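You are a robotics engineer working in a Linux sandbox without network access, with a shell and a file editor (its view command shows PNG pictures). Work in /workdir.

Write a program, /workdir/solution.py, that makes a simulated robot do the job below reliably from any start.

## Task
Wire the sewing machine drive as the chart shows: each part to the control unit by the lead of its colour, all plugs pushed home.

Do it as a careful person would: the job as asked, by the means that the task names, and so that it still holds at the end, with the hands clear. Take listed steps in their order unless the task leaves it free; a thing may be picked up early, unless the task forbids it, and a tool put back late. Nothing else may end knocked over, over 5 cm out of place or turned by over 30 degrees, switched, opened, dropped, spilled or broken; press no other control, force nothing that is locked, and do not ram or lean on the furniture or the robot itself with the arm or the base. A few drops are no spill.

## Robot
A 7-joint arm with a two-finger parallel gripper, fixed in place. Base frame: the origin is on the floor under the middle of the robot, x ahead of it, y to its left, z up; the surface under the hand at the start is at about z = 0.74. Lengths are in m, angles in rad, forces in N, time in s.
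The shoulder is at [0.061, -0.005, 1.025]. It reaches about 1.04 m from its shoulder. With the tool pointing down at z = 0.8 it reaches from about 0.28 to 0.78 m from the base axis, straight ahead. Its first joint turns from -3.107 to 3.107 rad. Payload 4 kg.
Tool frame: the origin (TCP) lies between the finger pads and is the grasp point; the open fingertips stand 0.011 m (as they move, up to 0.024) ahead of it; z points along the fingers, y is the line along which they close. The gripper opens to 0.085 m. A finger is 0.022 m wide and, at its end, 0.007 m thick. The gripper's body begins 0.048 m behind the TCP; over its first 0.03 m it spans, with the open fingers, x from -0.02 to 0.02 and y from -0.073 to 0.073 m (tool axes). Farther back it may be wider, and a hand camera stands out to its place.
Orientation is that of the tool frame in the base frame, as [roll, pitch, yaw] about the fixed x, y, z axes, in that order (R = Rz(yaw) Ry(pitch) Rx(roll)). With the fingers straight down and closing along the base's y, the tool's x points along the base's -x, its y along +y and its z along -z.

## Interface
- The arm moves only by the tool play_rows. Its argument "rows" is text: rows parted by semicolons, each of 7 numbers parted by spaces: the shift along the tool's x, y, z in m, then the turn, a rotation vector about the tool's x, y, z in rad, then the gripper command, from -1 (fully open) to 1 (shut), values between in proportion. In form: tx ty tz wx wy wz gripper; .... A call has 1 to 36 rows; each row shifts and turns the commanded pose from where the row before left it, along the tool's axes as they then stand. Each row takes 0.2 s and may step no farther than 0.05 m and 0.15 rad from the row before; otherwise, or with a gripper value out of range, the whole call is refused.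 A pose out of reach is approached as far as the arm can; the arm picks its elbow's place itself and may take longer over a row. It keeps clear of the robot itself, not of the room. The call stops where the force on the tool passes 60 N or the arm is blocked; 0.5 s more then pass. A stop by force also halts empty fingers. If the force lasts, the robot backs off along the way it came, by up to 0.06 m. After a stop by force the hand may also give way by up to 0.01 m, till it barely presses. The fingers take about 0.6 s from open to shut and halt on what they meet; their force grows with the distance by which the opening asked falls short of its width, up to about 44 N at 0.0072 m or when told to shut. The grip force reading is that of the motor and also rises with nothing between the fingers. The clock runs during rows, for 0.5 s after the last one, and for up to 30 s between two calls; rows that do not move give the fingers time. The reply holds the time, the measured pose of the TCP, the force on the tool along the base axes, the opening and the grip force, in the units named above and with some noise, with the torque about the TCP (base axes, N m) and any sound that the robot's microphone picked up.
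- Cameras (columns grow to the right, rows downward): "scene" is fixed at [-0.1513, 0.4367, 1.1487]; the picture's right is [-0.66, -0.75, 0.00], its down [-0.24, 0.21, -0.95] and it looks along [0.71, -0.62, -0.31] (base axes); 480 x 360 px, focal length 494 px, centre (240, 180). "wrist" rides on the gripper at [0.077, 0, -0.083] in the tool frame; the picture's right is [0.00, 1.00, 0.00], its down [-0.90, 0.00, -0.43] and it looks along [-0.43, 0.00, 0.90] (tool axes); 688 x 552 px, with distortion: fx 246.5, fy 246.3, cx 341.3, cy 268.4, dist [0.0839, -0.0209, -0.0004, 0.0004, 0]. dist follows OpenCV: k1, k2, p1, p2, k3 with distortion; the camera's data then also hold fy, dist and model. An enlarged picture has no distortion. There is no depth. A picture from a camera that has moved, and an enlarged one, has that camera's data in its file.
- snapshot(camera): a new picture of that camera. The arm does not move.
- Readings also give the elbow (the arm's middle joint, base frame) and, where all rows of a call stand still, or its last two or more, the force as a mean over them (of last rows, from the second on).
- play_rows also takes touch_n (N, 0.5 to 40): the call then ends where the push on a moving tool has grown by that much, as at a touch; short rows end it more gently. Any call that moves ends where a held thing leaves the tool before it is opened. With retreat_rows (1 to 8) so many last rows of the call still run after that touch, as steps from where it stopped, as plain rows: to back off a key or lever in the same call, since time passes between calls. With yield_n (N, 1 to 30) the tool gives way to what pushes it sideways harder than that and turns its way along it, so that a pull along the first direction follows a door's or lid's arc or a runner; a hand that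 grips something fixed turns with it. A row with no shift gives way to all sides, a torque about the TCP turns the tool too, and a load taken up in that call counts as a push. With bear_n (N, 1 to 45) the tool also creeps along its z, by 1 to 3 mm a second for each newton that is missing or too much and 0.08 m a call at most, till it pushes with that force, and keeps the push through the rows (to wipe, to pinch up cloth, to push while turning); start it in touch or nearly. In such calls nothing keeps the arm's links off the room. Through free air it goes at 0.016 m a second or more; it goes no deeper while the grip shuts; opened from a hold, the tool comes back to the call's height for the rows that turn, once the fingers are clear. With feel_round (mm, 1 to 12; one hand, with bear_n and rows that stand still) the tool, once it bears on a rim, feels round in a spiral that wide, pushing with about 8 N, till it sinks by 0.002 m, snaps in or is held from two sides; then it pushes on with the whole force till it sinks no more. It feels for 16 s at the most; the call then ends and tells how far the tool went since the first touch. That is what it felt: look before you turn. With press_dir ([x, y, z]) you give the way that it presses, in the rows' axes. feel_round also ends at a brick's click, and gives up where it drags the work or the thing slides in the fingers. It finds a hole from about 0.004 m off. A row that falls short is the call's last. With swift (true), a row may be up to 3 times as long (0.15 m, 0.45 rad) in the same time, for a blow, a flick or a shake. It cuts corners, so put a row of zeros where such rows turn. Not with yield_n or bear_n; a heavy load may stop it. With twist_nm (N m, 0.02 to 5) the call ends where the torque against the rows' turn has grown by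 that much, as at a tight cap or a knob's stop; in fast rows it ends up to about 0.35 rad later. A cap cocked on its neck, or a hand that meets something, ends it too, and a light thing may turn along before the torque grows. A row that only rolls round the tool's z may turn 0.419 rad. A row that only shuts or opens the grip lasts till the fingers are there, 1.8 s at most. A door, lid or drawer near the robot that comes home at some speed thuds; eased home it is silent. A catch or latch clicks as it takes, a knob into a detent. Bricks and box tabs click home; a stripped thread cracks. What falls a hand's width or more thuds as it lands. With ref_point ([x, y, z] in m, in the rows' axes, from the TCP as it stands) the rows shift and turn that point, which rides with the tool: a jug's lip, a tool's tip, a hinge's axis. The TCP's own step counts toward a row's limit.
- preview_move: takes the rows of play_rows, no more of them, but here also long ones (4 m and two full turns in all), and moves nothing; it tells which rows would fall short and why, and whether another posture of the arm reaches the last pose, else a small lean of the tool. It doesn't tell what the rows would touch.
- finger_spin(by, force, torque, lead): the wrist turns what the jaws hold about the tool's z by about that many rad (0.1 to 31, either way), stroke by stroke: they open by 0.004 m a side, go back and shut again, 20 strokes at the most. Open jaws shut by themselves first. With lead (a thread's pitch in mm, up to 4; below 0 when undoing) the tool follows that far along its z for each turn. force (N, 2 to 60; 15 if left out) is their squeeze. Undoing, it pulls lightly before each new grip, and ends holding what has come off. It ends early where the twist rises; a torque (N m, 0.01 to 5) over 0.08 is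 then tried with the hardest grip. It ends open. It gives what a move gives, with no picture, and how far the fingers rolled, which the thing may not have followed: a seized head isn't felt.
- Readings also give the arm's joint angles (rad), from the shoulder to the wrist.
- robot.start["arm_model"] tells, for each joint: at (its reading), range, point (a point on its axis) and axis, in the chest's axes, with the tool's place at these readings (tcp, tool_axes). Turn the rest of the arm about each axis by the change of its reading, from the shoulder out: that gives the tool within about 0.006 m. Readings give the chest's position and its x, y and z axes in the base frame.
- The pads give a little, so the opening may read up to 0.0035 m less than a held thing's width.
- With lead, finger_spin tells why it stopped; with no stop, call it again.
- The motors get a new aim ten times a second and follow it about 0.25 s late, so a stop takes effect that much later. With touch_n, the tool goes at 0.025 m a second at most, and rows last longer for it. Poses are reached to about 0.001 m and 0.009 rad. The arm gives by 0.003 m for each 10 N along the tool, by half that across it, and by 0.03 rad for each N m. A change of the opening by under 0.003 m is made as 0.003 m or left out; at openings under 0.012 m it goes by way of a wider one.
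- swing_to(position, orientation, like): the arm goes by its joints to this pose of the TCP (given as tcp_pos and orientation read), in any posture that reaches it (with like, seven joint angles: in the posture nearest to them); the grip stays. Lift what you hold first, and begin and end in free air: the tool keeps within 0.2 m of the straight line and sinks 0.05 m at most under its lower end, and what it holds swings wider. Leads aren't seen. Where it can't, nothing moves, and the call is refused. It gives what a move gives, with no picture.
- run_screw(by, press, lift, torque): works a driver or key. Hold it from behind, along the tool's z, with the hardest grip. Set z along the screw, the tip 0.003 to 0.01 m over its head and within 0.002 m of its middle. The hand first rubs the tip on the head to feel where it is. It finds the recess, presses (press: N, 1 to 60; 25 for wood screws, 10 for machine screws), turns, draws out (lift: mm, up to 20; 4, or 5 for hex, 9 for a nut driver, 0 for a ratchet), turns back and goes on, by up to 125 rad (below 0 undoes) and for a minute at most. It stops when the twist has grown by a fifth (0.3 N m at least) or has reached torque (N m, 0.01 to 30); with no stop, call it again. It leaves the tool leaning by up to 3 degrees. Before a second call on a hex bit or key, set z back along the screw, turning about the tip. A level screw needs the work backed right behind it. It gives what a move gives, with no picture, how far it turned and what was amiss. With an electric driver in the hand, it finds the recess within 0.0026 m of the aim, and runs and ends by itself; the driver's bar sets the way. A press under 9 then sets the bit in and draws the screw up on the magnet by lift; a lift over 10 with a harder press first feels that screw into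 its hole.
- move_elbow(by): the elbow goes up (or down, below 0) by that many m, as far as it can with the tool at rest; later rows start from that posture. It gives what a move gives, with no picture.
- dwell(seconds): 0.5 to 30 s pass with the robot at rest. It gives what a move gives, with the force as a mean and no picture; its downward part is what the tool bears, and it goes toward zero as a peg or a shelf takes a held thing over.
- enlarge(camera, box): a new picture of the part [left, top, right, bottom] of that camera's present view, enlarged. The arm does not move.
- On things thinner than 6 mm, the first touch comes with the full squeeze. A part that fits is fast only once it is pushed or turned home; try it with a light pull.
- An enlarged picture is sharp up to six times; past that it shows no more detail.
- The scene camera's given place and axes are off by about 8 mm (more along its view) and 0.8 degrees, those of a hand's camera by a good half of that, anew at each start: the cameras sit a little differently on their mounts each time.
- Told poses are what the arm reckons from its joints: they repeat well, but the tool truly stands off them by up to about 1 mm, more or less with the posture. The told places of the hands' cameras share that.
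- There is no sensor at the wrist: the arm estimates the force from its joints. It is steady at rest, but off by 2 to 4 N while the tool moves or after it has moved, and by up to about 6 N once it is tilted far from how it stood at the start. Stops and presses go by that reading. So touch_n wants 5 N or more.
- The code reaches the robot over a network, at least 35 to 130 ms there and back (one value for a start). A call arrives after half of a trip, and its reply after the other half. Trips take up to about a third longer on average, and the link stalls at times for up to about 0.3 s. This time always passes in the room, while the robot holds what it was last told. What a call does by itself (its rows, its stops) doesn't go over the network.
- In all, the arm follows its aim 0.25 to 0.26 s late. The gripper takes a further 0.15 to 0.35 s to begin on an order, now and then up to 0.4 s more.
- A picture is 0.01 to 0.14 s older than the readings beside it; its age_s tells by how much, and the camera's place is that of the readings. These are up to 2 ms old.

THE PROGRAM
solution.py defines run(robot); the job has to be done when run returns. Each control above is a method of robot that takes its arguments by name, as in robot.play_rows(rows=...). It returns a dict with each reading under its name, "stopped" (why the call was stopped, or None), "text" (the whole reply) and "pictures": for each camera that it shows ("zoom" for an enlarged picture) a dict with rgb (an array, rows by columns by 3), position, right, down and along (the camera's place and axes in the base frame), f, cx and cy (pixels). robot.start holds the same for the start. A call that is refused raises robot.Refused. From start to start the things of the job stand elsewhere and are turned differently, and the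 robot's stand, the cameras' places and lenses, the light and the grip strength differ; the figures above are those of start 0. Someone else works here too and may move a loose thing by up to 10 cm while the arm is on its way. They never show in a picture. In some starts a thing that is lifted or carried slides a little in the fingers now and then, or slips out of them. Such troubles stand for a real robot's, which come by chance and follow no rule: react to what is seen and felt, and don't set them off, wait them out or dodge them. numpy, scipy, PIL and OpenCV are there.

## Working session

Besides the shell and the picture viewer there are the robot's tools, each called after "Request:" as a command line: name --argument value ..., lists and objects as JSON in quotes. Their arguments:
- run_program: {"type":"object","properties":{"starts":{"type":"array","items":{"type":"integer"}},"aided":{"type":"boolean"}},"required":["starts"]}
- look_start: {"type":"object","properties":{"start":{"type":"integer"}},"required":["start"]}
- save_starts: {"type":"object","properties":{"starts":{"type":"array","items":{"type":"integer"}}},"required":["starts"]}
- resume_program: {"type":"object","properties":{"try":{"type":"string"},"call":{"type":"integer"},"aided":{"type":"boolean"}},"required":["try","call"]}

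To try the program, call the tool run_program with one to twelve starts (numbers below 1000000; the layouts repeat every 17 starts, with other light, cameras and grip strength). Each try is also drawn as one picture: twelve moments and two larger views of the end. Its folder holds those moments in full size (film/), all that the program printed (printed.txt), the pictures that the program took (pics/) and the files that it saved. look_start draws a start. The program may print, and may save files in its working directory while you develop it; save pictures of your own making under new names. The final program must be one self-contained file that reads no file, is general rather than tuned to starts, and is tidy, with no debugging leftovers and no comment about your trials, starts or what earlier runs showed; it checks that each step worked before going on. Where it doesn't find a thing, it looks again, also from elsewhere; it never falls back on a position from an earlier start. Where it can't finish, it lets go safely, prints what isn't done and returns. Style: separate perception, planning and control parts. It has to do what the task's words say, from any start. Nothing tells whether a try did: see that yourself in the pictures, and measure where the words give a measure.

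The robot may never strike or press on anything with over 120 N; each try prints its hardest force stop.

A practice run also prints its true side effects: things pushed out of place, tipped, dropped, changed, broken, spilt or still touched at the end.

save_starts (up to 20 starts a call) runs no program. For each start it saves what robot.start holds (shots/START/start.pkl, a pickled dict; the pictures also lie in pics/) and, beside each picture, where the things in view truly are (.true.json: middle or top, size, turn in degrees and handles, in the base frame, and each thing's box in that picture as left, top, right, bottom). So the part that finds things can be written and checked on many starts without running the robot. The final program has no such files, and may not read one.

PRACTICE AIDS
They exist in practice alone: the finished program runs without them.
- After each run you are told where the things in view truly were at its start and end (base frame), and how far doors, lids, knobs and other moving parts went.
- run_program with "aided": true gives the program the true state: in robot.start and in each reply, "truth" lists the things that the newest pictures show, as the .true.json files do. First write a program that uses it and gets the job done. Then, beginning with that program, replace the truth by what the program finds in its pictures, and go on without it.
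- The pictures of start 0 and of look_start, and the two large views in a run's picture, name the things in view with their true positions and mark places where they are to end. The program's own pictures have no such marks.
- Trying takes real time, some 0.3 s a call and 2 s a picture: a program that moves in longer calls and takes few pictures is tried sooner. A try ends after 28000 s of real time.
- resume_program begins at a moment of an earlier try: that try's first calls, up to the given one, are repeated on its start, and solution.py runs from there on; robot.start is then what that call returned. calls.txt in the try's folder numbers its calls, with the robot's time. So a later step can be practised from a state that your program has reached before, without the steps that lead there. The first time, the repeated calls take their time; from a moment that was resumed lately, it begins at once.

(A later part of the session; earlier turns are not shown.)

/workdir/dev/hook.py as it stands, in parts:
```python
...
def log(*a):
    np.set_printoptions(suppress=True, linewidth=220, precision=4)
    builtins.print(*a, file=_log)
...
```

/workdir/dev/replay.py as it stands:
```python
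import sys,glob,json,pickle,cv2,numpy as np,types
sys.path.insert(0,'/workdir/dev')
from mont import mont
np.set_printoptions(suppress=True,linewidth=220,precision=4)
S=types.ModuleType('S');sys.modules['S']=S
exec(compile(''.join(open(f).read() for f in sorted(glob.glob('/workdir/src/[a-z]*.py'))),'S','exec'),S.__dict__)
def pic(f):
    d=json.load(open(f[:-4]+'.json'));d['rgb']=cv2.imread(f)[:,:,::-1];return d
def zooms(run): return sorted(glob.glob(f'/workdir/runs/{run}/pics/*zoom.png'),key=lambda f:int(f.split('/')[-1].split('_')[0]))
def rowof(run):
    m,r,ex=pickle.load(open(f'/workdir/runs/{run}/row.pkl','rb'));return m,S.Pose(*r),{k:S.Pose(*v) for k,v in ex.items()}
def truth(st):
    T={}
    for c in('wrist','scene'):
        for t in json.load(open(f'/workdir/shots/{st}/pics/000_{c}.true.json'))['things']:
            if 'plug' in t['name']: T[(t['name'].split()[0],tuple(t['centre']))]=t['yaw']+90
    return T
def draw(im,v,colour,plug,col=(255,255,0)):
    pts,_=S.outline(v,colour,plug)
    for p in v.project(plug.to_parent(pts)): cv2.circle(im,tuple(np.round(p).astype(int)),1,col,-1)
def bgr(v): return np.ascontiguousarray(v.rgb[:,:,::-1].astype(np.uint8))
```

```bash
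cd /workdir && cat src/b1_view.py src/b3_plugs.py
```

```text
# --------------------------------------------------------------------------------------------
# Perception: pictures and colours
# --------------------------------------------------------------------------------------------

HUES = {"red": (-3, 17, 0.36), "yellow": (54, 17, 0.36), "green": (130, 42, 0.22), "blue": (215, 32, 0.22)}


class View:
    """An undistorted picture and the pose of its camera, corrected by the camera's mount error."""

    def __init__(self, picture, mount):
        self.rgb = np.asarray(picture["rgb"], np.float32)
        self.focal = picture["f"]
        self.centre = np.array([picture["cx"], picture["cy"]])
        axes = np.array([picture["right"], picture["down"], picture["along"]]).T
        self.told = Pose(np.array(picture["position"]), Rotation.from_matrix(axes).as_matrix())
        self.camera = self.told.nudged(mount)

    def project(self, points):
        local = self.camera.to_local(points)
        return local[..., :2] / np.maximum(local[..., 2:], 1e-3) * self.focal + self.centre

    def on_plane(self, pixels, origin, normal):
        flat = (np.asarray(pixels) - self.centre) / self.focal
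        rays = np.concatenate([flat, np.ones_like(flat[..., :1])], -1) @ self.camera.R.T
        return self.camera.p + rays * ((origin - self.camera.p) @ normal / (rays @ normal))[..., None]

    def shows(self, points):
        pixels = self.project(points)
        return np.all((pixels > 2) & (pixels < np.array(self.rgb.shape[1::-1]) - 3), axis=-1)

    def sample(self, points, layer=None):
        return read_pixels(self.rgb if layer is None else layer, self.project(points))

    @cached_property
    def bare(self):
        """Where the picture shows the brown table top."""
        hue, saturation, value = hsv(self.rgb)
        brown = (hue > 14) & (hue < 40) & (saturation > 0.12) & (value > 20)
        return (brown & (saturation > 0.55 * np.median(np.append(saturation[brown], 0.3)))).astype(np.float32)

    @cached_property
    def leads(self):
        """For each colour, where the picture shows it. White is told from the table close by."""
        scale = self.focal / max(self.camera.p[2] - TABLE_Z, 0.1)

        def smooth(layer):
            small = cv2.GaussianBlur(cv2.resize(layer, None, fx=1 / 8, fy=1 / 8, interpolation=cv2.INTER_AREA),
                                     (0, 0), 0.015 * scale / 8)
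            return cv2.resize(small + 0.02 * small.mean(), layer.shape[::-1]) + 1e-6

        saturation, blue = hsv(self.rgb)[1], self.rgb[..., 2]
        table_saturation, table_blue = (smooth(layer * self.bare) / smooth(self.bare) for layer in (saturation, blue))
        brighter = (blue - table_blue) / np.clip(255 - table_blue, 10, table_blue + 10)
        glare = ramp(np.sort(self.rgb, 2)[..., 1], 235, 248)
        square = np.ones((int(0.006 * scale) * 2 + 1,) * 2, np.uint8)
        layers = {colour: colour_match(self.rgb, colour) for colour in HUES}
        for colour, layer in layers.items():
            layers[colour] = np.maximum(layer, glare * cv2.morphologyEx(layer, cv2.MORPH_CLOSE, square))
        layers["white"] = (ramp(1 - saturation / table_saturation, 0.2, 0.4) * ramp(brighter, 0.3, 0.55)
                           * (1 - np.max(list(layers.values()), 0)))
        return layers


def read_pixels(layer, places):
    rows = places.reshape(-1, places.shape[-2], 2).astype(np.float32)
    parts = [cv2.remap(layer, rows[first:first + 30000], None, cv2.INTER_LINEAR, borderMode=cv2.BORDER_REPLICATE)
             for first in range(0, len(rows), 30000)]
    return np.concatenate(parts).reshape(places.shape[:-1] + layer.shape[2:])


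def disc(size):
    return cv2.getStructuringElement(cv2.MORPH_ELLIPSE, (size, size))


def hsv(rgb):
    return np.moveaxis(cv2.cvtColor(rgb + np.float32(3), cv2.COLOR_RGB2HSV), -1, 0)


def colour_match(rgb, colour):
    """How well each pixel has the colour, from 0 to 1. Any pale shade passes for white."""
    hue, saturation, value = hsv(rgb)
    if colour == "white":
        return ramp(-saturation, -0.36, -0.26)
    middle, reach, least = HUES[colour]
    off = np.abs((hue - middle + 180) % 360 - 180)
    return ramp(reach - off, -3, 3) * ramp(saturation, least - 0.05, least + 0.05) * ramp(value, 20, 35)


# --------------------------------------------------------------------------------------------
# Perception: the plugs
#
# A plug's pose lies in the middle of its body, with x towards the tip and y along its width.
# --------------------------------------------------------------------------------------------

def plug_likeness(view, colour, centres, headings):
    """For each centre and heading, how much the picture looks like a plug that lies there."""
    own = view.leads[colour]
    maybe = np.maximum(own, 0.5 * np.max([view.leads[other] for other in COLOURS if other != colour], 0))
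    end, side = BODY_LENGTH / 2, BODY_WIDTH[colour] / 2
    axes = Rotation.from_rotvec(headings[:, None] * UP).as_matrix()

    def look(layer, places, height=0.0):
        offsets = np.einsum("hij,pj->hpi", axes, [[x, y, height] for x, y in places])
        return view.sample(centres[:, None, None] + offsets, layer)

    def beyond(places):
        return np.minimum(look(own, places, BODY_HEIGHT / 2), look(own, places, -BODY_HEIGHT / 2)).mean(-1)

    body = look(maybe, [(x, y * (side - 0.0015)) for x in np.linspace(-0.012, 0.012, 5) for y in (-1, 0, 1)])
    tail = look(maybe, [(-end - back, 0) for back in (0.004, 0.009, 0.015)])
    flanks = beyond([(x, y * (side + 0.002)) for x in (-0.01, 0, 0.01) for y in (-1, 1)])
    front = beyond([(end + 0.002, -0.005), (end + 0.002, 0.005), (end + 0.016, 0)])
    shoulders = beyond([(-end - 0.004, y * 0.0065) for y in (-1, 1)])
    return body.mean(-1) + 0.4 * tail.mean(-1) - 0.5 * flanks - 0.5 * front - 0.3 * shoulders


def spot_plugs(view, colour, grid, most=3):
    """Likeness and rough pose of the plugs on a level grid of points 1 mm apart, best first."""
    thick = cv2.blur(view.sample(grid, view.leads[colour]) * view.shows(grid), (11, 11))[::2, ::2]
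    order = np.argsort(-thick, axis=None)[:min(1500, (thick > 0.5).sum())]
    if not len(order):
        return []
    centres = grid[::2, ::2].reshape(-1, 3)[order]
    headings = np.radians(np.arange(0, 360, 7.5))
    likeness = plug_likeness(view, colour, centres, headings)
    plugs = []
    while len(plugs) < most and likeness.max() > 0.85:
        place, way = np.unravel_index(likeness.argmax(), likeness.shape)
        plug = level_pose(centres[place], headings[way])
        plugs.append((likeness.max(), plug))
        along, across, _ = np.abs(plug.to_local(centres)).T
        likeness[(along < 0.024) & (across < 0.0105)] = 0
    return plugs


def level_grid(frame, xs, ys, height=BODY_HEIGHT / 2):
    """Points 1 mm apart in the ranges of a level frame, at this height above the table."""
    x, y = np.meshgrid(np.arange(*xs, 0.001), np.arange(*ys, 0.001), indexing="ij")
    return frame.to_parent(np.stack([x, y, np.full_like(x, TABLE_Z + height - frame.p[2])], -1))


@cache
def plug_surface(colour):
    """Points on the rounded body and on the cone behind it."""
    quarter = np.linspace(0, np.pi / 2, 4)
    corner = np.array([[np.cos(a) * np.cos(b), np.sin(a) * np.cos(b), np.sin(b)] for a in quarter for b in quarter])
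    half = np.array([BODY_LENGTH, BODY_WIDTH[colour], BODY_HEIGHT]) / 2
    body = ((half - CORNER_RADIUS + CORNER_RADIUS * corner) * CORNERS[:, None]).reshape(-1, 3)
    cone = [[-half[0] - back, radius * np.cos(a), radius * np.sin(a)]
            for back, radius in zip((0, CONE_LENGTH), CONE_RADII) for a in np.radians(np.arange(0, 360, 15))]
    return body, np.array(cone)


def outline(view, colour, plug):
    """Points of the plug, in its own frame, on its outline in this view, and the outward normals there."""
    parts = plug_surface(colour)
    pixels = [view.project(plug.to_parent(part)).astype(np.float32) for part in parts]
    hulls = [cv2.convexHull(part, returnPoints=False)[:, 0] for part in pixels]
    points, normals = [], []
    for this, other in ((0, 1), (1, 0)):
        ring = np.append(hulls[this], hulls[this][0])
        sides = np.diff(pixels[this][ring], axis=0)
        lengths = np.linalg.norm(sides, axis=1) + 1e-6
        marks = np.append(0, np.cumsum(lengths))
        for mark in np.linspace(0, marks[-1], (80, 30)[this], endpoint=False):
            i = np.searchsorted(marks, mark, "right") - 1
            share = (mark - marks[i]) / lengths[i]
            pixel = pixels[this][ring[i]] + share * sides[i]
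            if cv2.pointPolygonTest(pixels[other][hulls[other]], pixel.tolist(), True) < -2:
                points.append((1 - share) * parts[this][ring[i]] + share * parts[this][ring[i + 1]])
                normals.append(sides[i, ::-1] * [1, -1] / lengths[i])
    return np.array(points), np.array(normals)


def match_outline(view, colour, plug, reach):
    """Looks across the outline for the place where the plug's colour ends."""
    points, normals = outline(view, colour, plug)
    pixels = view.project(plug.to_parent(points))
    scale = view.focal / view.camera.to_local(plug.p)[2]
    step = max(0.35, 0.00006 * scale)
    offsets = np.arange(-reach * scale / step - 8, reach * scale / step + 9) * step
    lines = pixels[:, None] + offsets[None, :, None] * normals[:, None]
    shifts = [normals[:, None, ::-1] * [1, -1] * 3 * step * k for k in (-1, 0, 1)]
    rgb, match = (np.mean([read_pixels(layer, lines + shift) for shift in shifts], 0)
                  for layer in (view.rgb, view.leads[colour]))
    change = np.linalg.norm(gaussian_filter1d(rgb, 2, axis=1, order=1), axis=2)
    strength = change[:, 8:-8] * np.clip(match[:, 2:-14] - match[:, 14:-2], 0, 1)
    window = strength.argmax(1)[:, None] + np.arange(3, 14)
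    weights = np.take_along_axis(change, window, 1)
    weights = np.clip(weights - 0.5 * weights.max(1, keepdims=True), 1e-9, None)
    edges = pixels + normals * ((weights * offsets[window]).sum(1) / weights.sum(1))[:, None]
    found = (strength.max(1) > 0.8) & view.shows(plug.to_parent(points))
    return points[found], normals[found] / scale, edges[found], len(points)


def fit_plug(views, colour, guess, slack, reaches=(0.003, 0.0015, 0.0008, 0.0004)):
    """The pose whose outline fits the views, and the least share of the outline that a view bears out.

    slack tells how far the pose is likely to be from the guess, along and about the guess's axes:
    as six numbers, or as rows of six if the plug can only move in some ways. The camera's places
    may disagree a little between the views.
    """
    ways = np.diag(slack) if np.ndim(slack) == 1 else np.array(slack)

    def poses(x):
        plug = guess.nudged(x[:len(ways)] @ ways)
        return [plug] + [plug.shifted(0.0004 * shift) for shift in x[len(ways):].reshape(-1, 3)]

    def gaps(x):
        return [((view.project(plug.to_parent(points)) - edges) * normals).sum(1)
                for view, plug, (points, normals, edges, _) in zip(views, poses(x), matches)]

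    def errors(x, scale):
        misfit = np.concatenate(gaps(x)) / scale
        return np.append(np.sign(misfit) * np.sqrt(np.log1p(misfit ** 2)), x)

    change = np.zeros(len(ways) + 3 * len(views) - 3)
    for reach in reaches:
        matches = [match_outline(view, colour, plug, reach) for view, plug in zip(views, poses(change))]
        change = least_squares(errors, change, x_scale="jac", max_nfev=15, args=(0.2 * reach,)).x
    support = min(np.sum(np.abs(gap) < 0.00035) / match[3] for gap, match in zip(gaps(change), matches))
    return poses(change)[0], support


def is_seated(view, plug, seated):
    """Whether this rough find is really one of the plugs in the sockets, seen against the table."""
    for other in seated:
        along, across, _ = other.to_local(view.on_plane(view.project(plug.p), other.p, UP))
        if -0.028 < along < 0.04 and abs(across) < (0.018 if along > 0.01 else 0.008):
            return True
    return False


def plug_near(view, colour, guess, seated, radius=0.035):
    """The rough pose of the loose plug that this view shows nearest to the guess, or None."""
    grid = level_grid(level_pose(guess.p, guess.heading), (-radius, radius), (-radius, radius), guess.p[2] - TABLE_Z)
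    found = [(likeness, plug) for likeness, plug in spot_plugs(view, colour, grid)
             if likeness > 1.0 and not is_seated(view, plug, seated)]

    def doubt(item):
        likeness, plug = item
        return np.linalg.norm(plug.p - guess.p) + 0.01 * abs(wrap(plug.heading - guess.heading)) - 0.06 * likeness

    return min(found, key=doubt)[1] if found else None


def crossing_point(views, points):
    """The point nearest to the lines of sight through these points."""
    sights = [(point - view.camera.p) / np.linalg.norm(point - view.camera.p) for view, point in zip(views, points)]
    across = [np.eye(3) - np.outer(sight, sight) for sight in sights]
    return np.linalg.solve(sum(across), sum(matrix @ point for matrix, point in zip(across, points)))


def measure_plug(views, colour, guess, seated):
    """The full pose of a lying plug from two close views, or None if they don't agree on it."""
    starts = [guess.p]
    other = plug_near(views[1], colour, guess, seated)
    if other is not None:
        starts.append(crossing_point(views, [guess.p, other.p]))
    rolls = (0, np.pi / 2) if BODY_WIDTH[colour] > BODY_HEIGHT else (0,)
    fits = [fit_plug(views, colour, Pose(start, guess.R @ turn([roll, 0, 0])), [0.01, 0.01, 0.004, 0.15, 0.15, 0.2])
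            for start in starts for roll in rolls]
    plug, support = max(fits, key=lambda fit: fit[1])
    log("   measure", colour, np.array([fit[1] for fit in fits]).round(2), plug.p, np.degrees(Rotation.from_matrix(plug.R).as_euler("xyz")).round(1))
    return plug if support > 0.35 else None


def held_edges(view, colour, plug):
    """Groups of edges that show between the fingers: points in the plug's frame, normals in the picture."""
    points, normals = outline(view, colour, plug)
    on_cone = points[:, 0] < -BODY_LENGTH / 2 - 0.001
    groups = [(points[part], normals[part]) for part in (
        normals[:, 1] > 0.5, (normals[:, 1] < -0.5) & ~on_cone, on_cone & (np.abs(normals[:, 1]) < 0.5))]
    angles = np.radians(np.linspace(25, 155, 12))
    rim = np.stack([np.zeros(12), np.cos(angles), np.sin(angles)], 1) * CONE_RADII[1] - [0.0247, 0, 0]
    along = np.gradient(view.project(plug.to_parent(rim)), axis=0)
    return groups + [(rim, along[:, ::-1] * [1, -1] / np.linalg.norm(along, axis=1, keepdims=True))]


def measure_held_plug(view, colour, tool, expected):
    """The pose of the plug in the tool's frame, or None if it is gone or has shifted too far.

    The pads leave it free only to slide and pitch, and its distance from the camera doesn't show.
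    Its colour is of little use in the shade of the fingers, so plain edges are matched.
    """
    guess = tool @ expected
    x, _, z = guess.to_local(view.camera.p) / np.linalg.norm(view.camera.p - guess.p)
    slides, sides, pitches = (grid.ravel() for grid in np.meshgrid(
        np.arange(-60, 61) * 0.00012, np.arange(-2, 3) * 0.00025, np.radians(np.arange(-20, 21))))
    shifts = np.stack([z * slides, sides, -x * slides], 1)
    turns = Rotation.from_rotvec(pitches[:, None] * [0, 1, 0]).as_matrix()
    shade = np.log(view.rgb + 15)
    right, down = (gaussian_filter(shade, (2, 2, 0), order=order) for order in ((0, 1, 0), (1, 0, 0)))
    moments = np.dstack([(a * b).sum(2) for a, b in ((right, right), (right, down), (down, down))])
    faint = 4 * np.median(moments[..., 0] + moments[..., 2]) + 1e-5
    scores = []
    for points, normals in held_edges(view, colour, guess):
        if len(points):
            seen = view.sample(guess.to_parent(np.einsum("nij,pj->npi", turns, points) + shifts[:, None]), moments)
            across = np.abs((seen * np.stack([normals[:, 0] ** 2, 2 * normals.prod(1), normals[:, 1] ** 2], 1)).sum(2))
            total = seen[..., 0] + seen[..., 2]
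            scores.append(((across / (total + faint)) ** 2 * (across / (across + 30 * faint)) ** 0.25).mean(1))
    score = np.mean(scores, 0) - 10 * np.abs(slides) - 0.3 * np.abs(pitches)
    best = score.argmax()
    log("   held %.2f" % score[best], np.array(scores)[:, best].round(2), "slide %.1f side %.1f pitch %.0f" % (slides[best] * 1000, sides[best] * 1000, np.degrees(pitches[best])))
    steady = -0.003 < slides[best] < 0.004 and abs(pitches[best]) < 0.2
    return expected @ Pose(shifts[best], turns[best]) if steady and score[best] > 0.27 else None


def measure_gap(view, colour, socket):
    """How far the plug in this socket stands out from home, or None if there is none."""
    home = seated_pose(realigned(view, socket))
    fits = [fit_plug([view], colour, home.shifted(-out * home.R[:, 0]), [0.01, 0.0004, 0.0002, 0.02, 0.01, 0.03])
            for out in (0, 0.005, 0.01)]
    plug, support = max(fits, key=lambda fit: fit[1])
    log("   gap 0 %.2f" % support, (home.to_local(plug.p) * 1000).round(1))
    return -home.to_local(plug.p)[0] if support > 0.3 else None


def cable_spots(view, colour, around):
    """Poses along the straight stretches of this cable near a place, headed about like that place."""
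    grid = level_grid(around, (-0.035, 0.035), (-0.035, 0.035), CABLE_WIDTH / 2)[::2, ::2].reshape(-1, 3)
    centres = grid[view.sample(grid, view.leads[colour]) * view.shows(grid) > 0.5]
    headings = around.heading + np.radians(np.arange(-90, 90, 7.5))
    axes = Rotation.from_rotvec(headings[:, None] * UP).as_matrix()

    def along(side):
        offsets = np.einsum("hij,pj->hpi", axes, [[x, side, 0] for x in np.linspace(-0.012, 0.012, 9)])
        return view.sample(centres[:, None, None] + offsets, view.leads[colour]).mean(-1)

    spots = []
    if len(centres):
        likeness = (along(-0.001) + along(0.001) - along(-0.0045) - along(0.0045)) / 2
        while likeness.max() > 0.7:
            place, way = np.unravel_index(likeness.argmax(), likeness.shape)
            spots.append(level_pose(centres[place], headings[way]))
            likeness[np.linalg.norm(centres - centres[place], axis=1) < 0.006] = 0
    return spots


class Survey:
    """A map of the table in front of the devices, with the loose plugs on it."""

    DEPTHS, SIDES = (-0.40, 0.0), (-0.65, 0.65)

    def __init__(self, views, row, filled):
        self.row = row
        self.grid = level_grid(row, self.DEPTHS, self.SIDES, 0.003)
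        distances = [np.where(view.shows(self.grid), np.linalg.norm(self.grid - view.camera.p, axis=2), np.inf)
                     for view in views]
        nearest, seen = np.argmin(distances, 0), np.isfinite(np.min(distances, 0))

        def stitch(layers):
            return seen & (np.choose(nearest, [v.sample(self.grid, layer) for v, layer in zip(views, layers)]) > 0.5)

        self.bare = stitch([view.bare for view in views])
        self.leads = {colour: stitch([view.leads[colour] for view in views]) for colour in COLOURS}
        self.edge = self.DEPTHS[0] + 0.001 * np.argmax(self.bare.sum(1) > 0.5 * np.maximum(seen.sum(1), 200))
        self.on_table = row.to_local(self.grid)[..., 0] > self.edge + 0.008
        self.plugs = {colour: self._plugs(views, colour, filled) for colour in COLOURS}
        self.pieces = {colour: self._pieces(colour) for colour in COLOURS}
        self.over = {colour: self._lying_over(colour) for colour in COLOURS}

    def _plugs(self, views, colour, filled):
        seated = [seated_pose(socket) for (name, _), socket in filled.items() if name == colour]
        grid = level_grid(self.row, (self.edge + (0.004 if colour == "white" else -0.02), 0.0), self.SIDES)
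        found = []
        for view in views if len(seated) < 2 else []:
            for likeness, rough in spot_plugs(view, colour, grid, 4):
                if likeness < 1.05 or is_seated(view, rough, seated):
                    continue
                if view.shows(rough.to_parent(CORNERS * [0.025, 0.01, 0.007])).all():
                    plug, support = fit_plug([view], colour, rough, [0.01, 0.01, 0.0003, 0.03, 0.03, 0.3])
                    found.append((likeness + support, plug))
        plugs = []
        for rating, plug in sorted(found, key=lambda item: -item[0]):
            if rating > 1.45 and all(np.linalg.norm(plug.p - other.p) > 0.012 for other in plugs):
                plugs.append(level_pose(plug.p, plug.heading))
        return plugs[:2 - len(seated)]

    def _pieces(self, colour):
        """The stretches of a lead that show on the table, without fringes and specks."""
        solid = cv2.morphologyEx((self.leads[colour] & self.on_table).astype(np.uint8), cv2.MORPH_OPEN, disc(3))
        count, parts, stats, _ = cv2.connectedComponentsWithStats(solid)
        return [parts == part for part in range(1, count) if np.hypot(*stats[part, 2:4]) > 28]

    def _lying_over(self, colour):
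        """The colours of the leads that cross on top of this one, and so cut it in two."""
        between = sum(cv2.dilate(piece.astype(np.uint8), disc(17)) for piece in self.pieces[colour]) > 1
        return {other for other in COLOURS
                if other != colour and sum((between & piece).sum() for piece in self.pieces[other]) > 6}

    def cable(self, colour, start):
        """Places on the table that this lead covers, headed away from the start, and how far along it they lie."""
        covered = sum(self.pieces[colour], np.zeros_like(self.bare))
        points = np.vstack([start, self.grid[::3, ::3][covered[::3, ::3]][:2000]])
        spans = np.linalg.norm(points[:, None, :2] - points[None, :, :2], axis=2)
        links = np.maximum(minimum_spanning_tree(spans).toarray(), spans * (spans < 0.012))
        lengths, previous = dijkstra(links, directed=False, indices=0, return_predecessors=True)
        previous = np.maximum(previous, 0)
        ways = points - points[previous[previous]]
        return [(level_pose(point, np.arctan2(way[1], way[0])), length)
                for point, way, length in zip(points[1:], ways[1:], lengths[1:]) if length < 1]
```

```bash
cd /workdir && cat src/b2_labels.py; cat dev/brief.py dev/ed.py dev/mkx.py dev/x2.py dev/kin2.py; ls dev; ls; ls tries 2>/dev/null | tail
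```

```text
# --------------------------------------------------------------------------------------------
# Perception: the sockets, by their coloured labels
#
# The pose of a face or a socket has x into the device, y to the left and z up.
# --------------------------------------------------------------------------------------------

def label_blobs(view):
    """Colour and place of every coloured patch that has the size of a label."""
    blobs = []
    for colour in ("green", "blue", "yellow", "red"):
        count, parts = cv2.connectedComponents((colour_match(view.rgb, colour) > 0.5).astype(np.uint8))
        for part in np.flatnonzero(np.bincount(parts.ravel(), minlength=count) > 25)[1:]:
            pixels = np.argwhere(parts == part)[:, ::-1].astype(float)
            centre = view.on_plane(pixels.mean(0), UP * (TABLE_Z + SOCKET_HEIGHT), UP)
            sight = centre - view.camera.p
            facing = level_pose(centre, np.arctan2(sight[1], sight[0]))
            _, width, height = np.ptp(facing.to_local(view.on_plane(pixels, centre, facing.R[:, 0])), axis=0)
            if 0.012 < width < 0.045 and 0.018 < height < 0.08 and np.linalg.norm(sight) < 0.9:
                blobs.append((colour, centre))
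    return blobs


def find_control_unit(views):
    """The rough pose of the face on which labels of all colours stand side by side, or None."""
    blobs = []
    for colour, centre in (blob for view in views for blob in label_blobs(view)):
        if all(np.linalg.norm(centre - other) > 0.02 for _, other in blobs):
            blobs.append((colour, centre))
    colours = np.array([colour for colour, _ in blobs])
    centres = np.array([centre for _, centre in blobs])
    best, most = None, 0
    for a in centres:
        for b in centres:
            face = level_pose((a + b) / 2, np.arctan2(b[1] - a[1], b[0] - a[0]) - np.pi / 2)
            if not 0.11 < np.linalg.norm(b - a) < 0.2 or face.R[:, 0] @ direction(azimuth(face.p)) < 0.5:
                continue
            depth, side, _ = face.to_local(centres).T
            in_row = np.abs(depth) < 0.007
            on_unit = in_row & (np.abs(side) < np.linalg.norm(b - a) / 2 + 0.01)
            support = in_row.sum() + np.linalg.norm(b - a)
            if len(set(colours[on_unit])) == 4 and support > most:
                slope, offset = np.polyfit(side[in_row], depth[in_row], 1)
                best, most = face.nudged(np.array([offset, 0, 0, 0, 0, -slope])), support
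    return best


def face_points(face, sides, heights):
    return face.p + sides[None, :, None] * face.R[:, 1] + heights[:, None, None] * UP


def scan_face(view, face, half_width, half_height=0.016):
    """Colour and pose of each label, a bright field in a dark frame, near this place on a face."""
    cell, band = 0.0004, 4
    sides = np.arange(-half_width - 0.019, half_width + 0.019, cell)
    heights = np.arange(-half_height - 0.016, half_height + 0.016, cell)
    points = face_points(face, sides, heights)
    picture = view.sample(points)
    value = np.log(picture.max(2) + 20)
    half_x, half_y = np.round(LABEL_SIZE / cell / 2).astype(int)
    upright, level = cv2.blur(value, (band - 1, 2 * half_y - 9)), cv2.blur(value, (2 * half_x - 9, band - 1))
    steps = [np.roll(strip, sign * (half - band // 2), axis) - np.roll(strip, sign * (half + band // 2), axis)
             for strip, half, axis in ((upright, half_x, 1), (level, half_y, 0)) for sign in (-1, 1)]
    score = (np.min(steps, 0) + np.mean(steps, 0)) / 2 * (np.min(steps, 0) > 0.08) * view.shows(points)
    score[:, np.abs(sides) > half_width] = 0
    score[np.abs(heights) > half_height] = 0
    labels = []
    while score.max() > 0.25:
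        row, column = np.unravel_index(score.argmax(), score.shape)
        score[:, max(0, column - 2 * half_x):column + 2 * half_x] = 0
        field = picture[row - half_y + band:row + half_y - band, column - half_x + band:column + half_x - band]
        shares = {colour: colour_match(field, colour).mean() for colour in COLOURS}
        colour = max(shares, key=shares.get)
        if shares[colour] > 0.5:
            labels.append((colour, Pose(points[row, column], face.R)))
    return labels


def label_edges(view, label):
    """Pixels on the four edges of a label's field, and each edge's outward way in the label's axes."""
    pixels, outward = [], []
    across = np.arange(-0.0016, 0.00161, 0.0001)
    half = np.array([0, *LABEL_SIZE]) / 2
    for normal in np.array([[0, 1, 0], [0, -1, 0], [0, 0, 1], [0, 0, -1]], float):
        along = np.abs(normal[[0, 2, 1]])
        lines = normal * (half + across[None, :, None]) + along * half * np.linspace(-0.85, 0.85, 10)[:, None, None]
        value = np.mean([view.sample(label.to_parent(lines + along * shift)).max(2)
                         for shift in np.linspace(-0.0008, 0.0008, 7)], 0)
        for line, fall in zip(lines, -gaussian_filter1d(value, 1.5, axis=1, order=1)):
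            weight = np.clip(fall - 0.4 * fall.max(), 0, None)
            if fall.max() > 2 and weight[0] == weight[-1] == 0:
                pixels.append(view.project(label.to_parent(weight @ line / weight.sum())))
                outward.append(normal)
    return np.array(pixels).reshape(-1, 2), np.array(outward).reshape(-1, 3)


def edge_errors(view, label, edges):
    """How far, in mm, the edges that were seen lie outside those of a label with this pose."""
    pixels, outward = edges
    local = label.to_local(view.on_plane(pixels, label.p, label.R[:, 0]))
    return 1000 * ((local * outward).sum(1) - np.abs(outward[:, 1:]) @ LABEL_SIZE / 2)


def calibrate(views, face):
    """The camera's mount error and the control unit's sockets that best explain all the views."""
    sightings = [(view, colour, label, label_edges(view, label))
                 for view in views for colour, label in scan_face(view, face, 0.12, 0.025)]
    seen = [[label.p for _, name, label, _ in sightings if name == colour] for colour in COLOURS]
    if min(map(len, seen)) < 2 or len(sightings) < 20:
        return None

    def sockets(x):
        return {colour: level_pose(x[7 + 3 * i:10 + 3 * i], x[6]) for i, colour in enumerate(COLOURS)}

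    def errors(x):
        poses = sockets(x)
        for view in views:
            view.camera = view.told.nudged(x[:6])
        return np.concatenate([edge_errors(view, poses[colour], edges) for view, colour, _, edges in sightings])

    guess = np.concatenate([np.zeros(6), [face.heading], *(np.median(places, 0) for places in seen)])
    fit = least_squares(errors, guess, loss="soft_l1", f_scale=0.1, x_scale="jac")
    if np.median(np.abs(fit.fun)) > 0.25:
        return None
    return fit.x[:6], sockets(fit.x)


def measure_socket(view, socket, colour):
    """The exact pose of a socket from one close view, or None if its label isn't there."""
    found = [label for name, label in scan_face(view, socket, 0.012) if name == colour]
    if not found:
        return None
    socket = found[0]
    for _ in range(2):
        edges = label_edges(view, socket)
        if len(edges[0]) < 28:
            return None
        fit = least_squares(lambda x: edge_errors(view, level_pose(x[:3], x[3]), edges),
                            [*socket.p, socket.heading], loss="soft_l1", f_scale=0.05, x_scale="jac")
        socket = level_pose(fit.x[:3], fit.x[3])
    return socket


def realigned(view, socket):
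    """The socket, shifted level to where this view shows it. A plug may hide some of its label."""
    for _ in range(2):
        edges = label_edges(view, socket)
        if len(edges[0]) >= 16:
            shift = least_squares(lambda x: edge_errors(view, socket.shifted([*x, 0]), edges), [0, 0],
                                  loss="cauchy", f_scale=0.1, x_scale="jac").x
            socket = socket.shifted([*np.clip(shift, -0.001, 0.001), 0])
    return socket
import sys,re
# one line for each step; plain successes are cut short
for run in sys.argv[1:]:
    print('==',run); steps=[]; cur=None; pic=0; mp=-1
    for l in open(f'/workdir/runs/{run}/log.txt'):
        l=re.sub(r' +',' ',l.strip())
        m=re.match(r'\[pic (\d+)',l)
        if m: pic=int(m.group(1)); continue
        m=re.match(r'map (\d+)',l)
        if m: mp=int(m.group(1)); continue
        if l.startswith('STEP'):
            k=re.findall(r"'(\w+)'",l); cur=['m%d p%d %s-%s'%(mp,pic+1,k[0],k[1][0])]; steps.append(cur); continue
        if cur is None or l.startswith(('survey','order')): continue
        if l.startswith('measure'):
            s=max(map(float,re.search(r'\[(.*?)\]',l).group(1).split()))
            if s<0.5: cur.append('meas%.2f'%s)
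        elif l.startswith('grasp'):
            m=re.match(r'grasp cost (\d+) direct (\w)',l); cur.append(('g' if m.group(2)=='T' else 'IND')+m.group(1))
        elif l.startswith('held'):
            m=re.match(r'held ([\d.]+).*slide (\S+) side \S+ pitch (\S+)',l)
            if float(m.group(1))<0.35 or abs(float(m.group(2)))>2.7 or abs(float(m.group(3)))>6: cur.append('[p%d]held%s,%s,%s'%(pic,*m.groups()))
        elif l.startswith('push '): cur.append('F%s'%max([int(x.split(':')[1]) for x in l.split()[1:]] or [0]))
        elif l.startswith('pushed'): cur[-1]+='s'*('SNAP' in l)
        elif l.startswith('behind'): cur.append('B%.1f%s'%(float(l.split()[1])*1000,'s'*('SNAP' in l)))
        elif l.startswith('touch'): pass
        elif l.startswith('feel'): cur.append('feel')
        elif l.startswith('gap'):
            m=re.match(r'gap 0 ([\d.]+) \[ ?(\S+)',l); cur.append('%.1f'%-float(m.group(2))+('?' if float(m.group(1))<0.45 else ''))
        elif l.startswith('RESULT'): cur.append('|')
        elif l.startswith('stop:'):
            if 'as much as was asked' not in l: cur.append('STOP(%s)'%re.sub(r'stopped in row \d+: |;.*','',l[6:])[:44])
        elif l.startswith('SETBACK'): cur.append('[p%d]!%s'%(pic,re.sub(r'stopped in row \d+: |;.*','',l[8:])[:40]))
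        elif l.startswith('put down'): cur.append('put')
        elif l.startswith('low carry'): cur.append('low')
        else: cur.append(l[:60])
    for s in steps: print(' '.join(s))
def sub(p,a,b,new):
    s=open(p).read(); i=s.index(a); j=s.index(b,i) if b else len(s)
    open(p,'w').write(s[:i]+new+s[j:])
def rep(p,a,b):
    s=open(p).read(); assert a in s,(p,a); open(p,'w').write(s.replace(a,b))
# mkx.py RUN FILE : builds solution.py = sources + hook + saved sockets of RUN + FILE
import sys,pickle,subprocess,numpy as np
run,f=sys.argv[1:3]
m,r,ex=pickle.load(open(f'/workdir/runs/{run}/row.pkl','rb'))
L=lambda a:'np.array(%r)'%(np.asarray(a).tolist(),)
lens=pickle.load(open('/workdir/shots/%s/start.pkl'%(int(run.split('start')[1]) if int(run.split('start')[1])<37 else 0),'rb'))['pictures']['wrist']
s='\nMOUNT=%s\nROW=Pose(%s,%s)\nSOCKETS={%s}\n'%(L(m),L(r[0]),L(r[1]),','.join('%r:Pose(%s,%s)'%(k,L(v[0]),L(v[1])) for k,v in ex.items()))
s+='''
def setup(robot):
    arm=Arm(robot); eye=Eye(arm); eye.mount=MOUNT
    if "wrist" not in robot.start.get("pictures",{}):
        robot.start.setdefault("pictures",{})["wrist"]=dict(f=%r,cx=%r,cy=%r,rgb=np.zeros((552,688,3)))
    arm.opening = 0.0 if arm.reading["grip_force"]>15 else arm.width
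    return arm,eye,Wiring(arm,eye,ROW,SOCKETS)
'''%(float(lens['f']),float(lens['cx']),float(lens['cy']))
open('/tmp/_x.py','w').write(s+' '.join('%s;'%a for a in sys.argv[3:])+'\n')
subprocess.run(['/workdir/build.sh','dev/hook.py','/tmp/_x.py',f])

def trace(arm, goal, socket, f0, name=""):
    r = arm.reading
    log("  ", name, ((arm.pose.p - goal.p) @ socket.R * 1000).round(1), np.degrees(socket.R.T @ goal.R @ turn_between(goal.R, arm.pose.R)).round(1), ((arm.force - f0) @ socket.R).round(0), "w %.1f" % (arm.width * 1000), "SNAP" * arm.snaps)

def behind_pose(socket, gap, lean, roll):
    R = tool_axes(socket.heading, lean, roll)
    corner = socket.to_parent([-gap - BODY_LENGTH - 0.003, 0, 0])
    return Pose(corner - R @ [-0.011, 0, 0.0215], R)

def push2(arm, goal, socket, f0, most=46, step=0.003):
    way = socket.R[:, 0]; asked = np.zeros(6); s0 = arm.snaps; after = 0
    for _ in range(16):
        load = arm.force - f0
        side = load - way * (load @ way)
        d = np.append(step * way + SIDE * side, ROT * arm.pose.R @ turn_between(arm.pose.R, goal.R))
        asked += d
        if arm.move(Pose(arm.pose.p + d[:3], turn(d[3:]) @ arm.pose.R), rest=2):
            asked[:] = 0; trace(arm, goal, socket, f0, "stopped"); return
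        trace(arm, goal, socket, f0)
        after += arm.snaps > s0
        if -(arm.force - f0) @ way > most or after > 2: break
    log("asked", asked)
    return asked

def run(robot):
  arm, eye, w = setup(robot)
  for KEY, GAP, LEANX, ROLL in JOBS:
    socket = SOCKETS[KEY]
    arm.snaps = 0
    log(KEY, w.gap_at(KEY))
    tool = behind_pose(socket, GAP, np.radians(LEANX), np.radians(ROLL))
    arm.opening = 0.02
    w.travel(tool.shifted(-0.025 * tool.R[:, 2]), 0.1)
    log(arm.arrive(tool), arm.reading["joint angles"])
    f0 = arm.force; p0 = arm.pose
    arm.set_opening(0.0)
    trace(arm, tool, socket, f0, "shut")
    asked = push2(arm, tool, socket, f0)
    eye.look_at(box_corners(seated_pose(socket), [0.035, 0.025, 0.01]))
    if asked is not None:
        back = arm.pose.p - p0.p - asked[:3]
        arm.move(Pose(arm.pose.p + back, turn(-asked[3:]) @ arm.pose.R), stride=0.01, rest=2)
    trace(arm, tool, socket, f0, "eased")
    w.release(0.02)
    log(w.gap_at(KEY))
import pickle,numpy as np
from scipy.spatial.transform import Rotation as Rot
np.set_printoptions(suppress=True,precision=2,linewidth=200)
s=pickle.load(open('shots/0/start.pkl','rb'));m=s['arm_model']
at=np.array(m['at']);P=np.array(m['point']);A=np.array(m['axis']);A/=np.linalg.norm(A,axis=1)[:,None]
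def fk(q):
    R=np.eye(3);t=np.zeros(3);ps=[];ax=[]
    for i in range(7):
        ps.append(R@P[i]+t);ax.append(R@A[i])
        Ri=Rot.from_rotvec(A[i]*(q[i]-at[i])).as_matrix()
        t=t+R@(P[i]-Ri@P[i]);R=R@Ri
    off=np.array([0,0,1.0246])
    return R@np.array(m['tcp'])+t+off,R@np.array(m['tool_axes']).T,np.array(ps)+off,np.array(ax)
def torque(q,F):
    p,R,ps,ax=fk(q);c=p+0.021*R[:,2]
    return np.array([a@np.cross(c-o,F) for o,a in zip(ps,ax)])
if __name__=='__main__':
  print(m['range'])
  for name,q,F,yaw in [('white',[-0.108,1.051,-1.15,1.702,-1.904,-0.932,-0.672],32.5,45),('redp',[-0.298,1.086,-0.935,1.271,-2.306,-0.939,0.138],30,45),('redu',[-0.079,0.927,-0.89,1.649,-2.183,-0.747,-0.398],28,45),('yel4',[-0.208,0.984,-0.894,1.508,-2.265,-0.798,-0.127],28,45),('yel13',[-0.298,0.915,-0.881,1.669,-2.272,-0.712,-0.138],28,45),('yel0',[-1.26,0.88,-0.88,1.77,-2.299,-0.661,0.01],28,0)]:
    p,R,ps,ax=fk(q);w=R[:,2].copy();w[2]=0;w=-R[:,0].copy();w[2]=0;w/=np.linalg.norm(w)
    print(name,p,w,torque(q,F*w),'elbow',ps[3],'wrist',ps[5])
brief.py
cal1.py
cal2.py
ed.py
geo1.py
hook.py
jplot.py
kin.py
kin2.py
kin3.py
lib0.py
m1.png
m2.png
m3.png
maps.py
mkx.py
mont.py
plug1.py
pp.py
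replay.py
show.sh
t1.py
t10.py
t11.py
t12.py
t13.py
t14.py
t15.py
t16.py
t2.py
t3.py
t4.py
t5.py
t6.py
t7.py
t8.py
t9.py
x1.py
x2.py
__pycache__
build.sh
dev
pics
runs
shots
solution.py
src
start0
```

```bash
cd /workdir && ls runs | tail -8; grep -h "push \|pushed\|behind\|gap 0" runs/023*start4/log.txt | head -70; grep "measure white\|closed to" runs/023*start10/log.txt | head -12
```

```text
021_start4
022_start4
023_start1
023_start10
023_start2
023_start3
023_start4
023_start7
       push 0.1:5 1.4:10 4.9:15 6.7:18 6.9:26 7.1:30 7.3:37 7.6:40 8.0:42 9.3:44 11.4:43 12.7:44
     pushed [ 5.8 -0.3 -2.7] [-1.  0.  2.] SNAP
   gap 0 0.75 [-0.7 -0.1  0.2]
       push 0.1:9 0.1:16 0.1:23 0.4:31 0.6:36 0.9:44 1.0:50
     behind 0.0081 [ 0.8 -0.9 -1.8] [-3.  1. -0.] 
   gap 0 0.75 [-0.6  0.   0.2]
       push 0.4:9 2.0:14 6.4:16 6.4:26 6.5:30 6.6:31 6.7:33
     pushed [ 0.5 -0.3 -0.9] [ 2. -1. -3.] SNAP
   gap 0 0.61 [-0.1  0.2  0. ]
       push 2.5:6 5.9:7 5.9:17 6.1:27 6.5:37 7.1:36 7.1:36
     pushed [ 1.4 -0.2 -1.6] [-4. -2.  2.] SNAP
   gap 0 0.60 [-0.2  0.2 -0. ]
       push 2.5:9 5.4:12 5.6:23 5.8:32 5.9:39 6.3:42 6.2:42
     pushed [ 1.4 -0.1 -0.9] [-9. -1. -1.] SNAP
   gap 0 0.60 [-0.2  0.  -0. ]
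       push 0.2:8 2.0:12 5.0:16 7.1:19 7.1:28 7.4:34 7.5:38 7.4:40 7.6:41
     pushed [ 1.7 -0.2 -1.2] [-3.  6.  3.] SNAP
   gap 0 0.60 [-0.2 -0.1 -0.1]
       push 0.1:11 1.1:19 5.0:20 5.2:26 5.4:35 5.6:38 5.7:40 5.7:41 8.4:40 8.8:41 9.2:41
     pushed [ 3.2 -0.9 -2. ] [-7. -3.  7.] SNAP
   gap 0 0.61 [-0.7  0.2  0.1]
       push 0.1:8 0.1:17 0.1:23 0.9:30 1.1:35 1.3:39 1.4:39 1.6:41
     behind 0.0081 [ 1.6 -0.3 -2.5] [-1. -0. -0.] 
   gap 0 0.66 [-0.9  0.2  0.2]
       push 0.0:7 0.1:15 0.0:22 0.3:27 2.3:30 2.3:38 2.6:41 2.8:43 2.8:43
     behind 0.0081 [ 2.  -0.9 -1.8] [-0. -4.  1.] 
   gap 0 0.54 [-0.5  0.1  0.2]
       push 0.3:16 0.4:25 2.3:32 2.7:35 3.1:36 3.7:35
     pushed [-2.7 -1.5  2.6] [-5. -2. -5.] 
   gap 0 0.72 [-6.6 -0.5  0.4]
       push 0.8:9 1.6:13 2.8:17 6.9:19 7.1:22 7.2:25 7.4:27 7.6:27
     behind 0.0067 [ 6.8 -0.4 -3.7] [-4.  0.  1.] SNAP
   gap 0 0.59 [-0.2  0.1  0.4]
       push 0.8:7 2.0:13 3.4:20 7.4:18 7.5:27 7.9:33 7.9:36 8.1:38 8.5:38
     pushed [ 1.2 -0.2 -1.3] [ 1. -3.  1.] SNAP
   gap 0 0.64 [-0.6  0.   0.3]
       push 0.1:7 3.4:9 4.7:15 4.9:21 4.9:28 4.8:33 5.0:37 5.0:36 5.0:38
     pushed [-0.8  0.3 -0.1] [-1.  1.  2.] SNAP
   gap 0 0.95 [-0.4  0.1  0.1]
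       push 1.6:14 3.0:19 6.5:21 6.6:30 6.9:35 7.8:36 8.1:37
     pushed [ 2.6 -0.6 -0.9] [-9.  2.  2.] SNAP
   gap 0 0.91 [-0.3 -0.   0.6]
   measure white [0.8  0.82] [0.3684 0.5072 0.744 ] [-0.3 -1.8 58.3]
   measure white [0.86 0.86] [0.5778 0.2538 0.7472] [35.9  0.4 14.7]
   SETBACK the fingers closed to 17.9 mm
   measure white [0.89 0.82] [0.5778 0.2531 0.7472] [35.3  0.3 13.9]
   SETBACK the fingers closed to 17.9 mm
   measure white [0.64 0.63] [0.5785 0.2523 0.7473] [-29.8  -2.8  13. ]
   SETBACK the fingers closed to 17.9 mm
   measure white [0.62 0.63] [0.5787 0.2515 0.7483] [-27.4  -3.8  11.7]
   SETBACK the fingers closed to 17.9 mm
   measure white [0.62 0.63] [0.5782 0.2501 0.7483] [-26.9  -3.9  10.6]
   SETBACK the fingers closed to 17.9 mm
   measure white [0.62 0.65] [0.5783 0.2492 0.7481] [-27.7  -3.4   9.4]
```

```bash
cd /workdir && python - <<'E'
import numpy as np,glob
np.set_printoptions(suppress=True,precision=2,linewidth=200)
for r in sorted(glob.glob('runs/023*')):
    J=np.loadtxt(r+'/joints.txt'); import re
    # joint angles at first picture of each survey
    pics=[];last=None
    for l in open(r+'/log.txt'):
        m=re.match(r'\s*\[pic (\d+)',l)
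        if m: last=int(m.group(1))
        if l.startswith('survey'): pics.append(last-1)
    print(r); print(' q3',J[pics,3]); print(' q6',J[pics,6]); print(' q5',J[pics,5])
E
python dev/brief.py $(ls runs | grep ^023 | head -3)
```

```text
runs/023_start1
 q3 [-1.13 -1.15 -1.13 -1.18 -0.9  -1.16 -0.98 -1.31 -1.22 -1.21 -1.21 -1.31 -1.01 -1.13 -1.49 -1.25 -1.18 -1.19 -1.26 -1.84]
 q6 [-1.24 -1.26 -1.25 -1.26 -1.19 -1.25 -1.2  -1.32 -1.28 -1.28 -1.26 -1.31 -1.22 -1.24 -1.41 -1.29 -1.26 -1.26 -1.29 -1.73]
 q5 [-2.69 -2.68 -2.68 -2.65 -2.82 -2.67 -2.78 -2.56 -2.63 -2.63 -2.63 -2.56 -2.76 -2.69 -2.42 -2.6  -2.66 -2.65 -2.6  -2.16]
runs/023_start10
 q3 [-1.17 -1.12 -1.11 -1.03 -0.98 -1.   -0.87 -0.82 -0.81 -1.02 -0.9  -0.99 -0.95 -0.98 -0.97 -0.95 -0.93 -0.89 -0.93 -1.03 -1.04 -1.05 -1.07 -1.05 -1.01]
 q6 [-1.46 -1.44 -1.44 -1.41 -1.39 -1.4  -1.35 -1.35 -1.34 -1.4  -1.36 -1.39 -1.39 -1.4  -1.38 -1.37 -1.37 -1.36 -1.38 -1.41 -1.41 -1.42 -1.42 -1.41 -1.4 ]
 q5 [-2.45 -2.49 -2.49 -2.54 -2.59 -2.57 -2.66 -2.69 -2.7  -2.56 -2.64 -2.57 -2.6  -2.58 -2.59 -2.61 -2.62 -2.65 -2.62 -2.56 -2.54 -2.53 -2.52 -2.53 -2.56]
runs/023_start2
 q3 [-1.19 -1.04 -1.14 -1.02 -1.03 -1.05 -1.11 -1.13 -1.02 -1.02 -0.91 -0.78 -0.99  1.3 ]
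 q6 [-1.36 -1.32 -1.34 -1.32 -1.32 -1.32 -1.34 -1.34 -1.31 -1.31 -1.28 -1.25 -1.3   1.4 ]
 q5 [-2.53 -2.63 -2.57 -2.64 -2.64 -2.62 -2.58 -2.57 -2.64 -2.64 -2.71 -2.79 -2.66 -0.62]
runs/023_start3
 q3 [-0.99 -0.87 -0.95 -0.7  -0.83 -0.81 -1.05 -1.09 -1.09 -1.11 -1.02 -1.03 -1.24 -1.22 -1.35 -1.45 -1.49 -1.49 -1.55 -1.6  -1.47]
 q6 [-1.35 -1.32 -1.34 -1.29 -1.31 -1.31 -1.38 -1.38 -1.38 -1.4  -1.37 -1.37 -1.44 -1.44 -1.5  -1.57 -1.59 -1.6  -1.64 -1.66 -1.57]
 q5 [-2.61 -2.69 -2.64 -2.79 -2.71 -2.73 -2.57 -2.55 -2.54 -2.52 -2.59 -2.58 -2.43 -2.45 -2.36 -2.28 -2.25 -2.25 -2.19 -2.16 -2.26]
runs/023_start4
 q3 [-1.16 -1.14 -1.03  0.88  1.08  1.68  1.57  1.55  1.66  1.59  1.66  1.68  1.65  1.62  1.54  1.49  1.44  1.39  1.4   1.56  1.69  1.7   1.64  1.67  1.62]
 q6 [-1.45 -1.44 -1.41  1.35  1.41  1.74  1.66  1.65  1.73  1.67  1.73  1.74  1.72  1.7   1.65  1.61  1.58  1.54  1.56  1.64  1.75  1.76  1.71  1.74  1.7 ]
 q5 [-2.46 -2.47 -2.55 -0.45 -0.57 -0.99 -0.91 -0.9  -0.98 -0.93 -0.98 -1.   -0.97 -0.95 -0.89 -0.85 -0.82 -0.78 -0.79 -0.9  -1.   -1.   -0.96 -0.99 -0.95]
runs/023_start7
 q3 [-1.19 -1.07 -1.33 -1.27 -1.3  -1.06 -0.95 -0.97 -1.02 -1.06 -1.13 -1.07 -1.06 -1.13 -1.62]
 q6 [-1.38 -1.34 -1.46 -1.44 -1.44 -1.34 -1.3  -1.32 -1.33 -1.35 -1.37 -1.34 -1.33 -1.38 -1.65]
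 q5 [-2.51 -2.59 -2.4  -2.45 -2.42 -2.6  -2.67 -2.66 -2.61 -2.6  -2.55 -2.59 -2.6  -2.55 -2.18]
== 023_start1
m0 p25 yellow-p g0 feel F29s 0.4 |
m1 p32 yellow-u [p32]!the plug is no longer where it was
m2 p36 yellow-u g44 F34s 0.8 F47 B7.9 0.3 |
m3 p44 green-u g154 STOP(it sank and bears again, or is held from two) feel F39s 0.0 |
m4 p51 green-p IND2 put
m5 p55 green-p g0 slide 0.04 STOP(the force on the tool passed its limit at 68) [p56]!the force on the tool passed its limit a put
m6 p60 green-p g0 slide 0.04 feel F47s 0.8 F49 B7.9 0.7 |
m7 p68 red-p g19 low F25s 0.0 |
m8 p75 red-u g0 low feel F30s 0.4 |
m9 p82 white-u g19 low F36s 0.6 |
m10 p89 white-p IND29 put
m11 p95 white-p IND9 [p95]!the fingers closed to 0.0 mm
m12 p99 white-p [p99]!the plug is no longer where it was
m13 p103 white-p IND6 put
m14 p107 white-p g20 low [p109]held0.32,-0.4,0 F28s 0.4 |
m15 p114 blue-p IND139 put
m16 p119 blue-p IND33 put
m17 p125 blue-u g0 low F34s -0.0 |
m18 p132 blue-p g0 F48s 0.5 | 0.4 | -0.0 | 1.3 F50 B7.9 0.6 | 0.3 | 0.5 | 1.1 F46 B7.9 0.2 | -0.0 | 0.1 | 0.5 | 0.4 |
== 023_start10
m0 p25 blue-u g0 F44s 0.3 |
m1 p32 blue-p g0 F45s 0.4 |
m2 p39 yellow-p g0 F31s 0.6 |
m3 p46 yellow-u IND38 put
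m4 p52 yellow-u g38 slide -0.03 F36s 0.7 |
m5 p59 green-u g144 slide -0.03 F37 4.6 F49 B7.5s 0.2 |
m6 p67 green-p IND163 slide -0.03 put
m7 p72 green-p g3 F45s 0.5 |
m8 p79 red-p g14 slide 0.04 low F27s -0.0 |
m9 p86 red-u g14 slide 0.04 F30s 0.1 |
m10 p93 white-u g0 slide 0.04 low [p95]held0.25,2.4,-1 [p95]!the plug isn't in the fingers as it shou put
m11 p99 white-u g14 [p100]!the fingers closed to 17.9 mm
m12 p104 white-u g14 [p105]!the fingers closed to 17.9 mm
m13 p109 white-u g9 [p110]!the fingers closed to 17.9 mm
m14 p114 white-u g9 [p115]!the fingers closed to 17.9 mm
m15 p119 white-u g7 [p120]!the fingers closed to 17.9 mm
m16 p124 white-u g6 [p125]!the fingers closed to 17.9 mm
m17 p129 white-u g5 [p130]!the fingers closed to 17.9 mm
m18 p134 white-u g5 [p135]!the fingers closed to 17.5 mm
m19 p139 white-u g4 [p140]!the fingers closed to 17.5 mm
m20 p144 white-u g4 [p145]!the fingers closed to 17.5 mm
m21 p149 white-u g2 [p150]!the fingers closed to 17.5 mm
m22 p154 white-u g0 [p155]!the fingers closed to 17.5 mm
m23 p159 white-u g0 [p160]!the fingers closed to 17.5 mm
== 023_start2
m0 p25 green-u g4 F48s 0.4 |
m1 p32 green-p g0 F46s 0.1 |
m2 p39 red-p g30 F28s 0.0 |
m3 p46 red-u g121 feel F33s 0.4 |
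m4 p53 white-u [p55]!no way to grip the cable
m5 p59 white-u [p61]!no way to grip the cable
m6 p65 white-p g19 low feel F28s 0.1 |
m7 p72 white-u g59 slide 0.04 feel STOP(the force on the tool passed its limit at 60)s 0.7 |
m8 p79 blue-u g0 low F46s 0.4 |
m9 p86 blue-p IND7 put
m10 p92 blue-p g0 low F42s 0.3 |
m11 p99 yellow-p g0 low F31s 0.6 |
m12 p106 yellow-u g10 low F39s 0.5 | 0.8 F48 B8.4 1.4 F47 B8.4 1.3? F34 B8.4 1.3 | 0.3 | 0.4 | 0.3 | 0.7 F49 B7.6 1.1 F33 B8.0 1.1 | 0.4 | 0.3 | 0.3 | 0.2 | 0.1 |
```

```bash
cd /workdir && cat dev/pp.py dev/t13.py; python dev/pp.py 023_start10:95,99 023_start1:32,109
```

```text
from replay import *
# pp.py RUN:idx,idx RUN:idx ... -> dev/m1.png
fs=[];names=[]
for a in sys.argv[1:]:
    run,ii=a.split(':');Z=zooms(run)
    for i in ii.split(','):
        fs.append(Z[int(i)]);names.append(run.split('start')[1]+':'+i)
mont(fs,4,'dev/m1.png',0.55,names)
from replay import *
import re,time
def helds(run):
    last=None;out=[];c=None
    for l in open(f'runs/{run}/log.txt'):
        m=re.search(r'\[pic (\d+)',l)
        if m: last=int(m.group(1))
        m=re.search(r"STEP \('(\w+)'",l)
        if m: c=m.group(1)
        if l.startswith('   held '): out.append((last,c,l.strip()))
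    return out
def toolof(v): return v.told @ S.Pose(S.CAMERA_PLACE,S.Rotation.from_matrix(S.CAMERA_AXES).as_matrix()).inverse()
if __name__=='__main__':
  run='020_start13';Z=zooms(run);m,row,so=rowof(run)
  v=S.View(pic(Z[88]),m);tool=toolof(v);ims=[]
  S.log=print
  for p in (0,-20,-35,-50):
    e=S.IN_HAND.nudged(np.array([0,0,0,0,np.radians(p),0]))
    h=S.measure_held_plug(v,'yellow',tool,e)
    im=bgr(v)
    if h: draw(im,v,'yellow',tool@h)
    ims.append(im)
  mont(ims,4,'dev/m1.png',0.55,list('abcd'))
```

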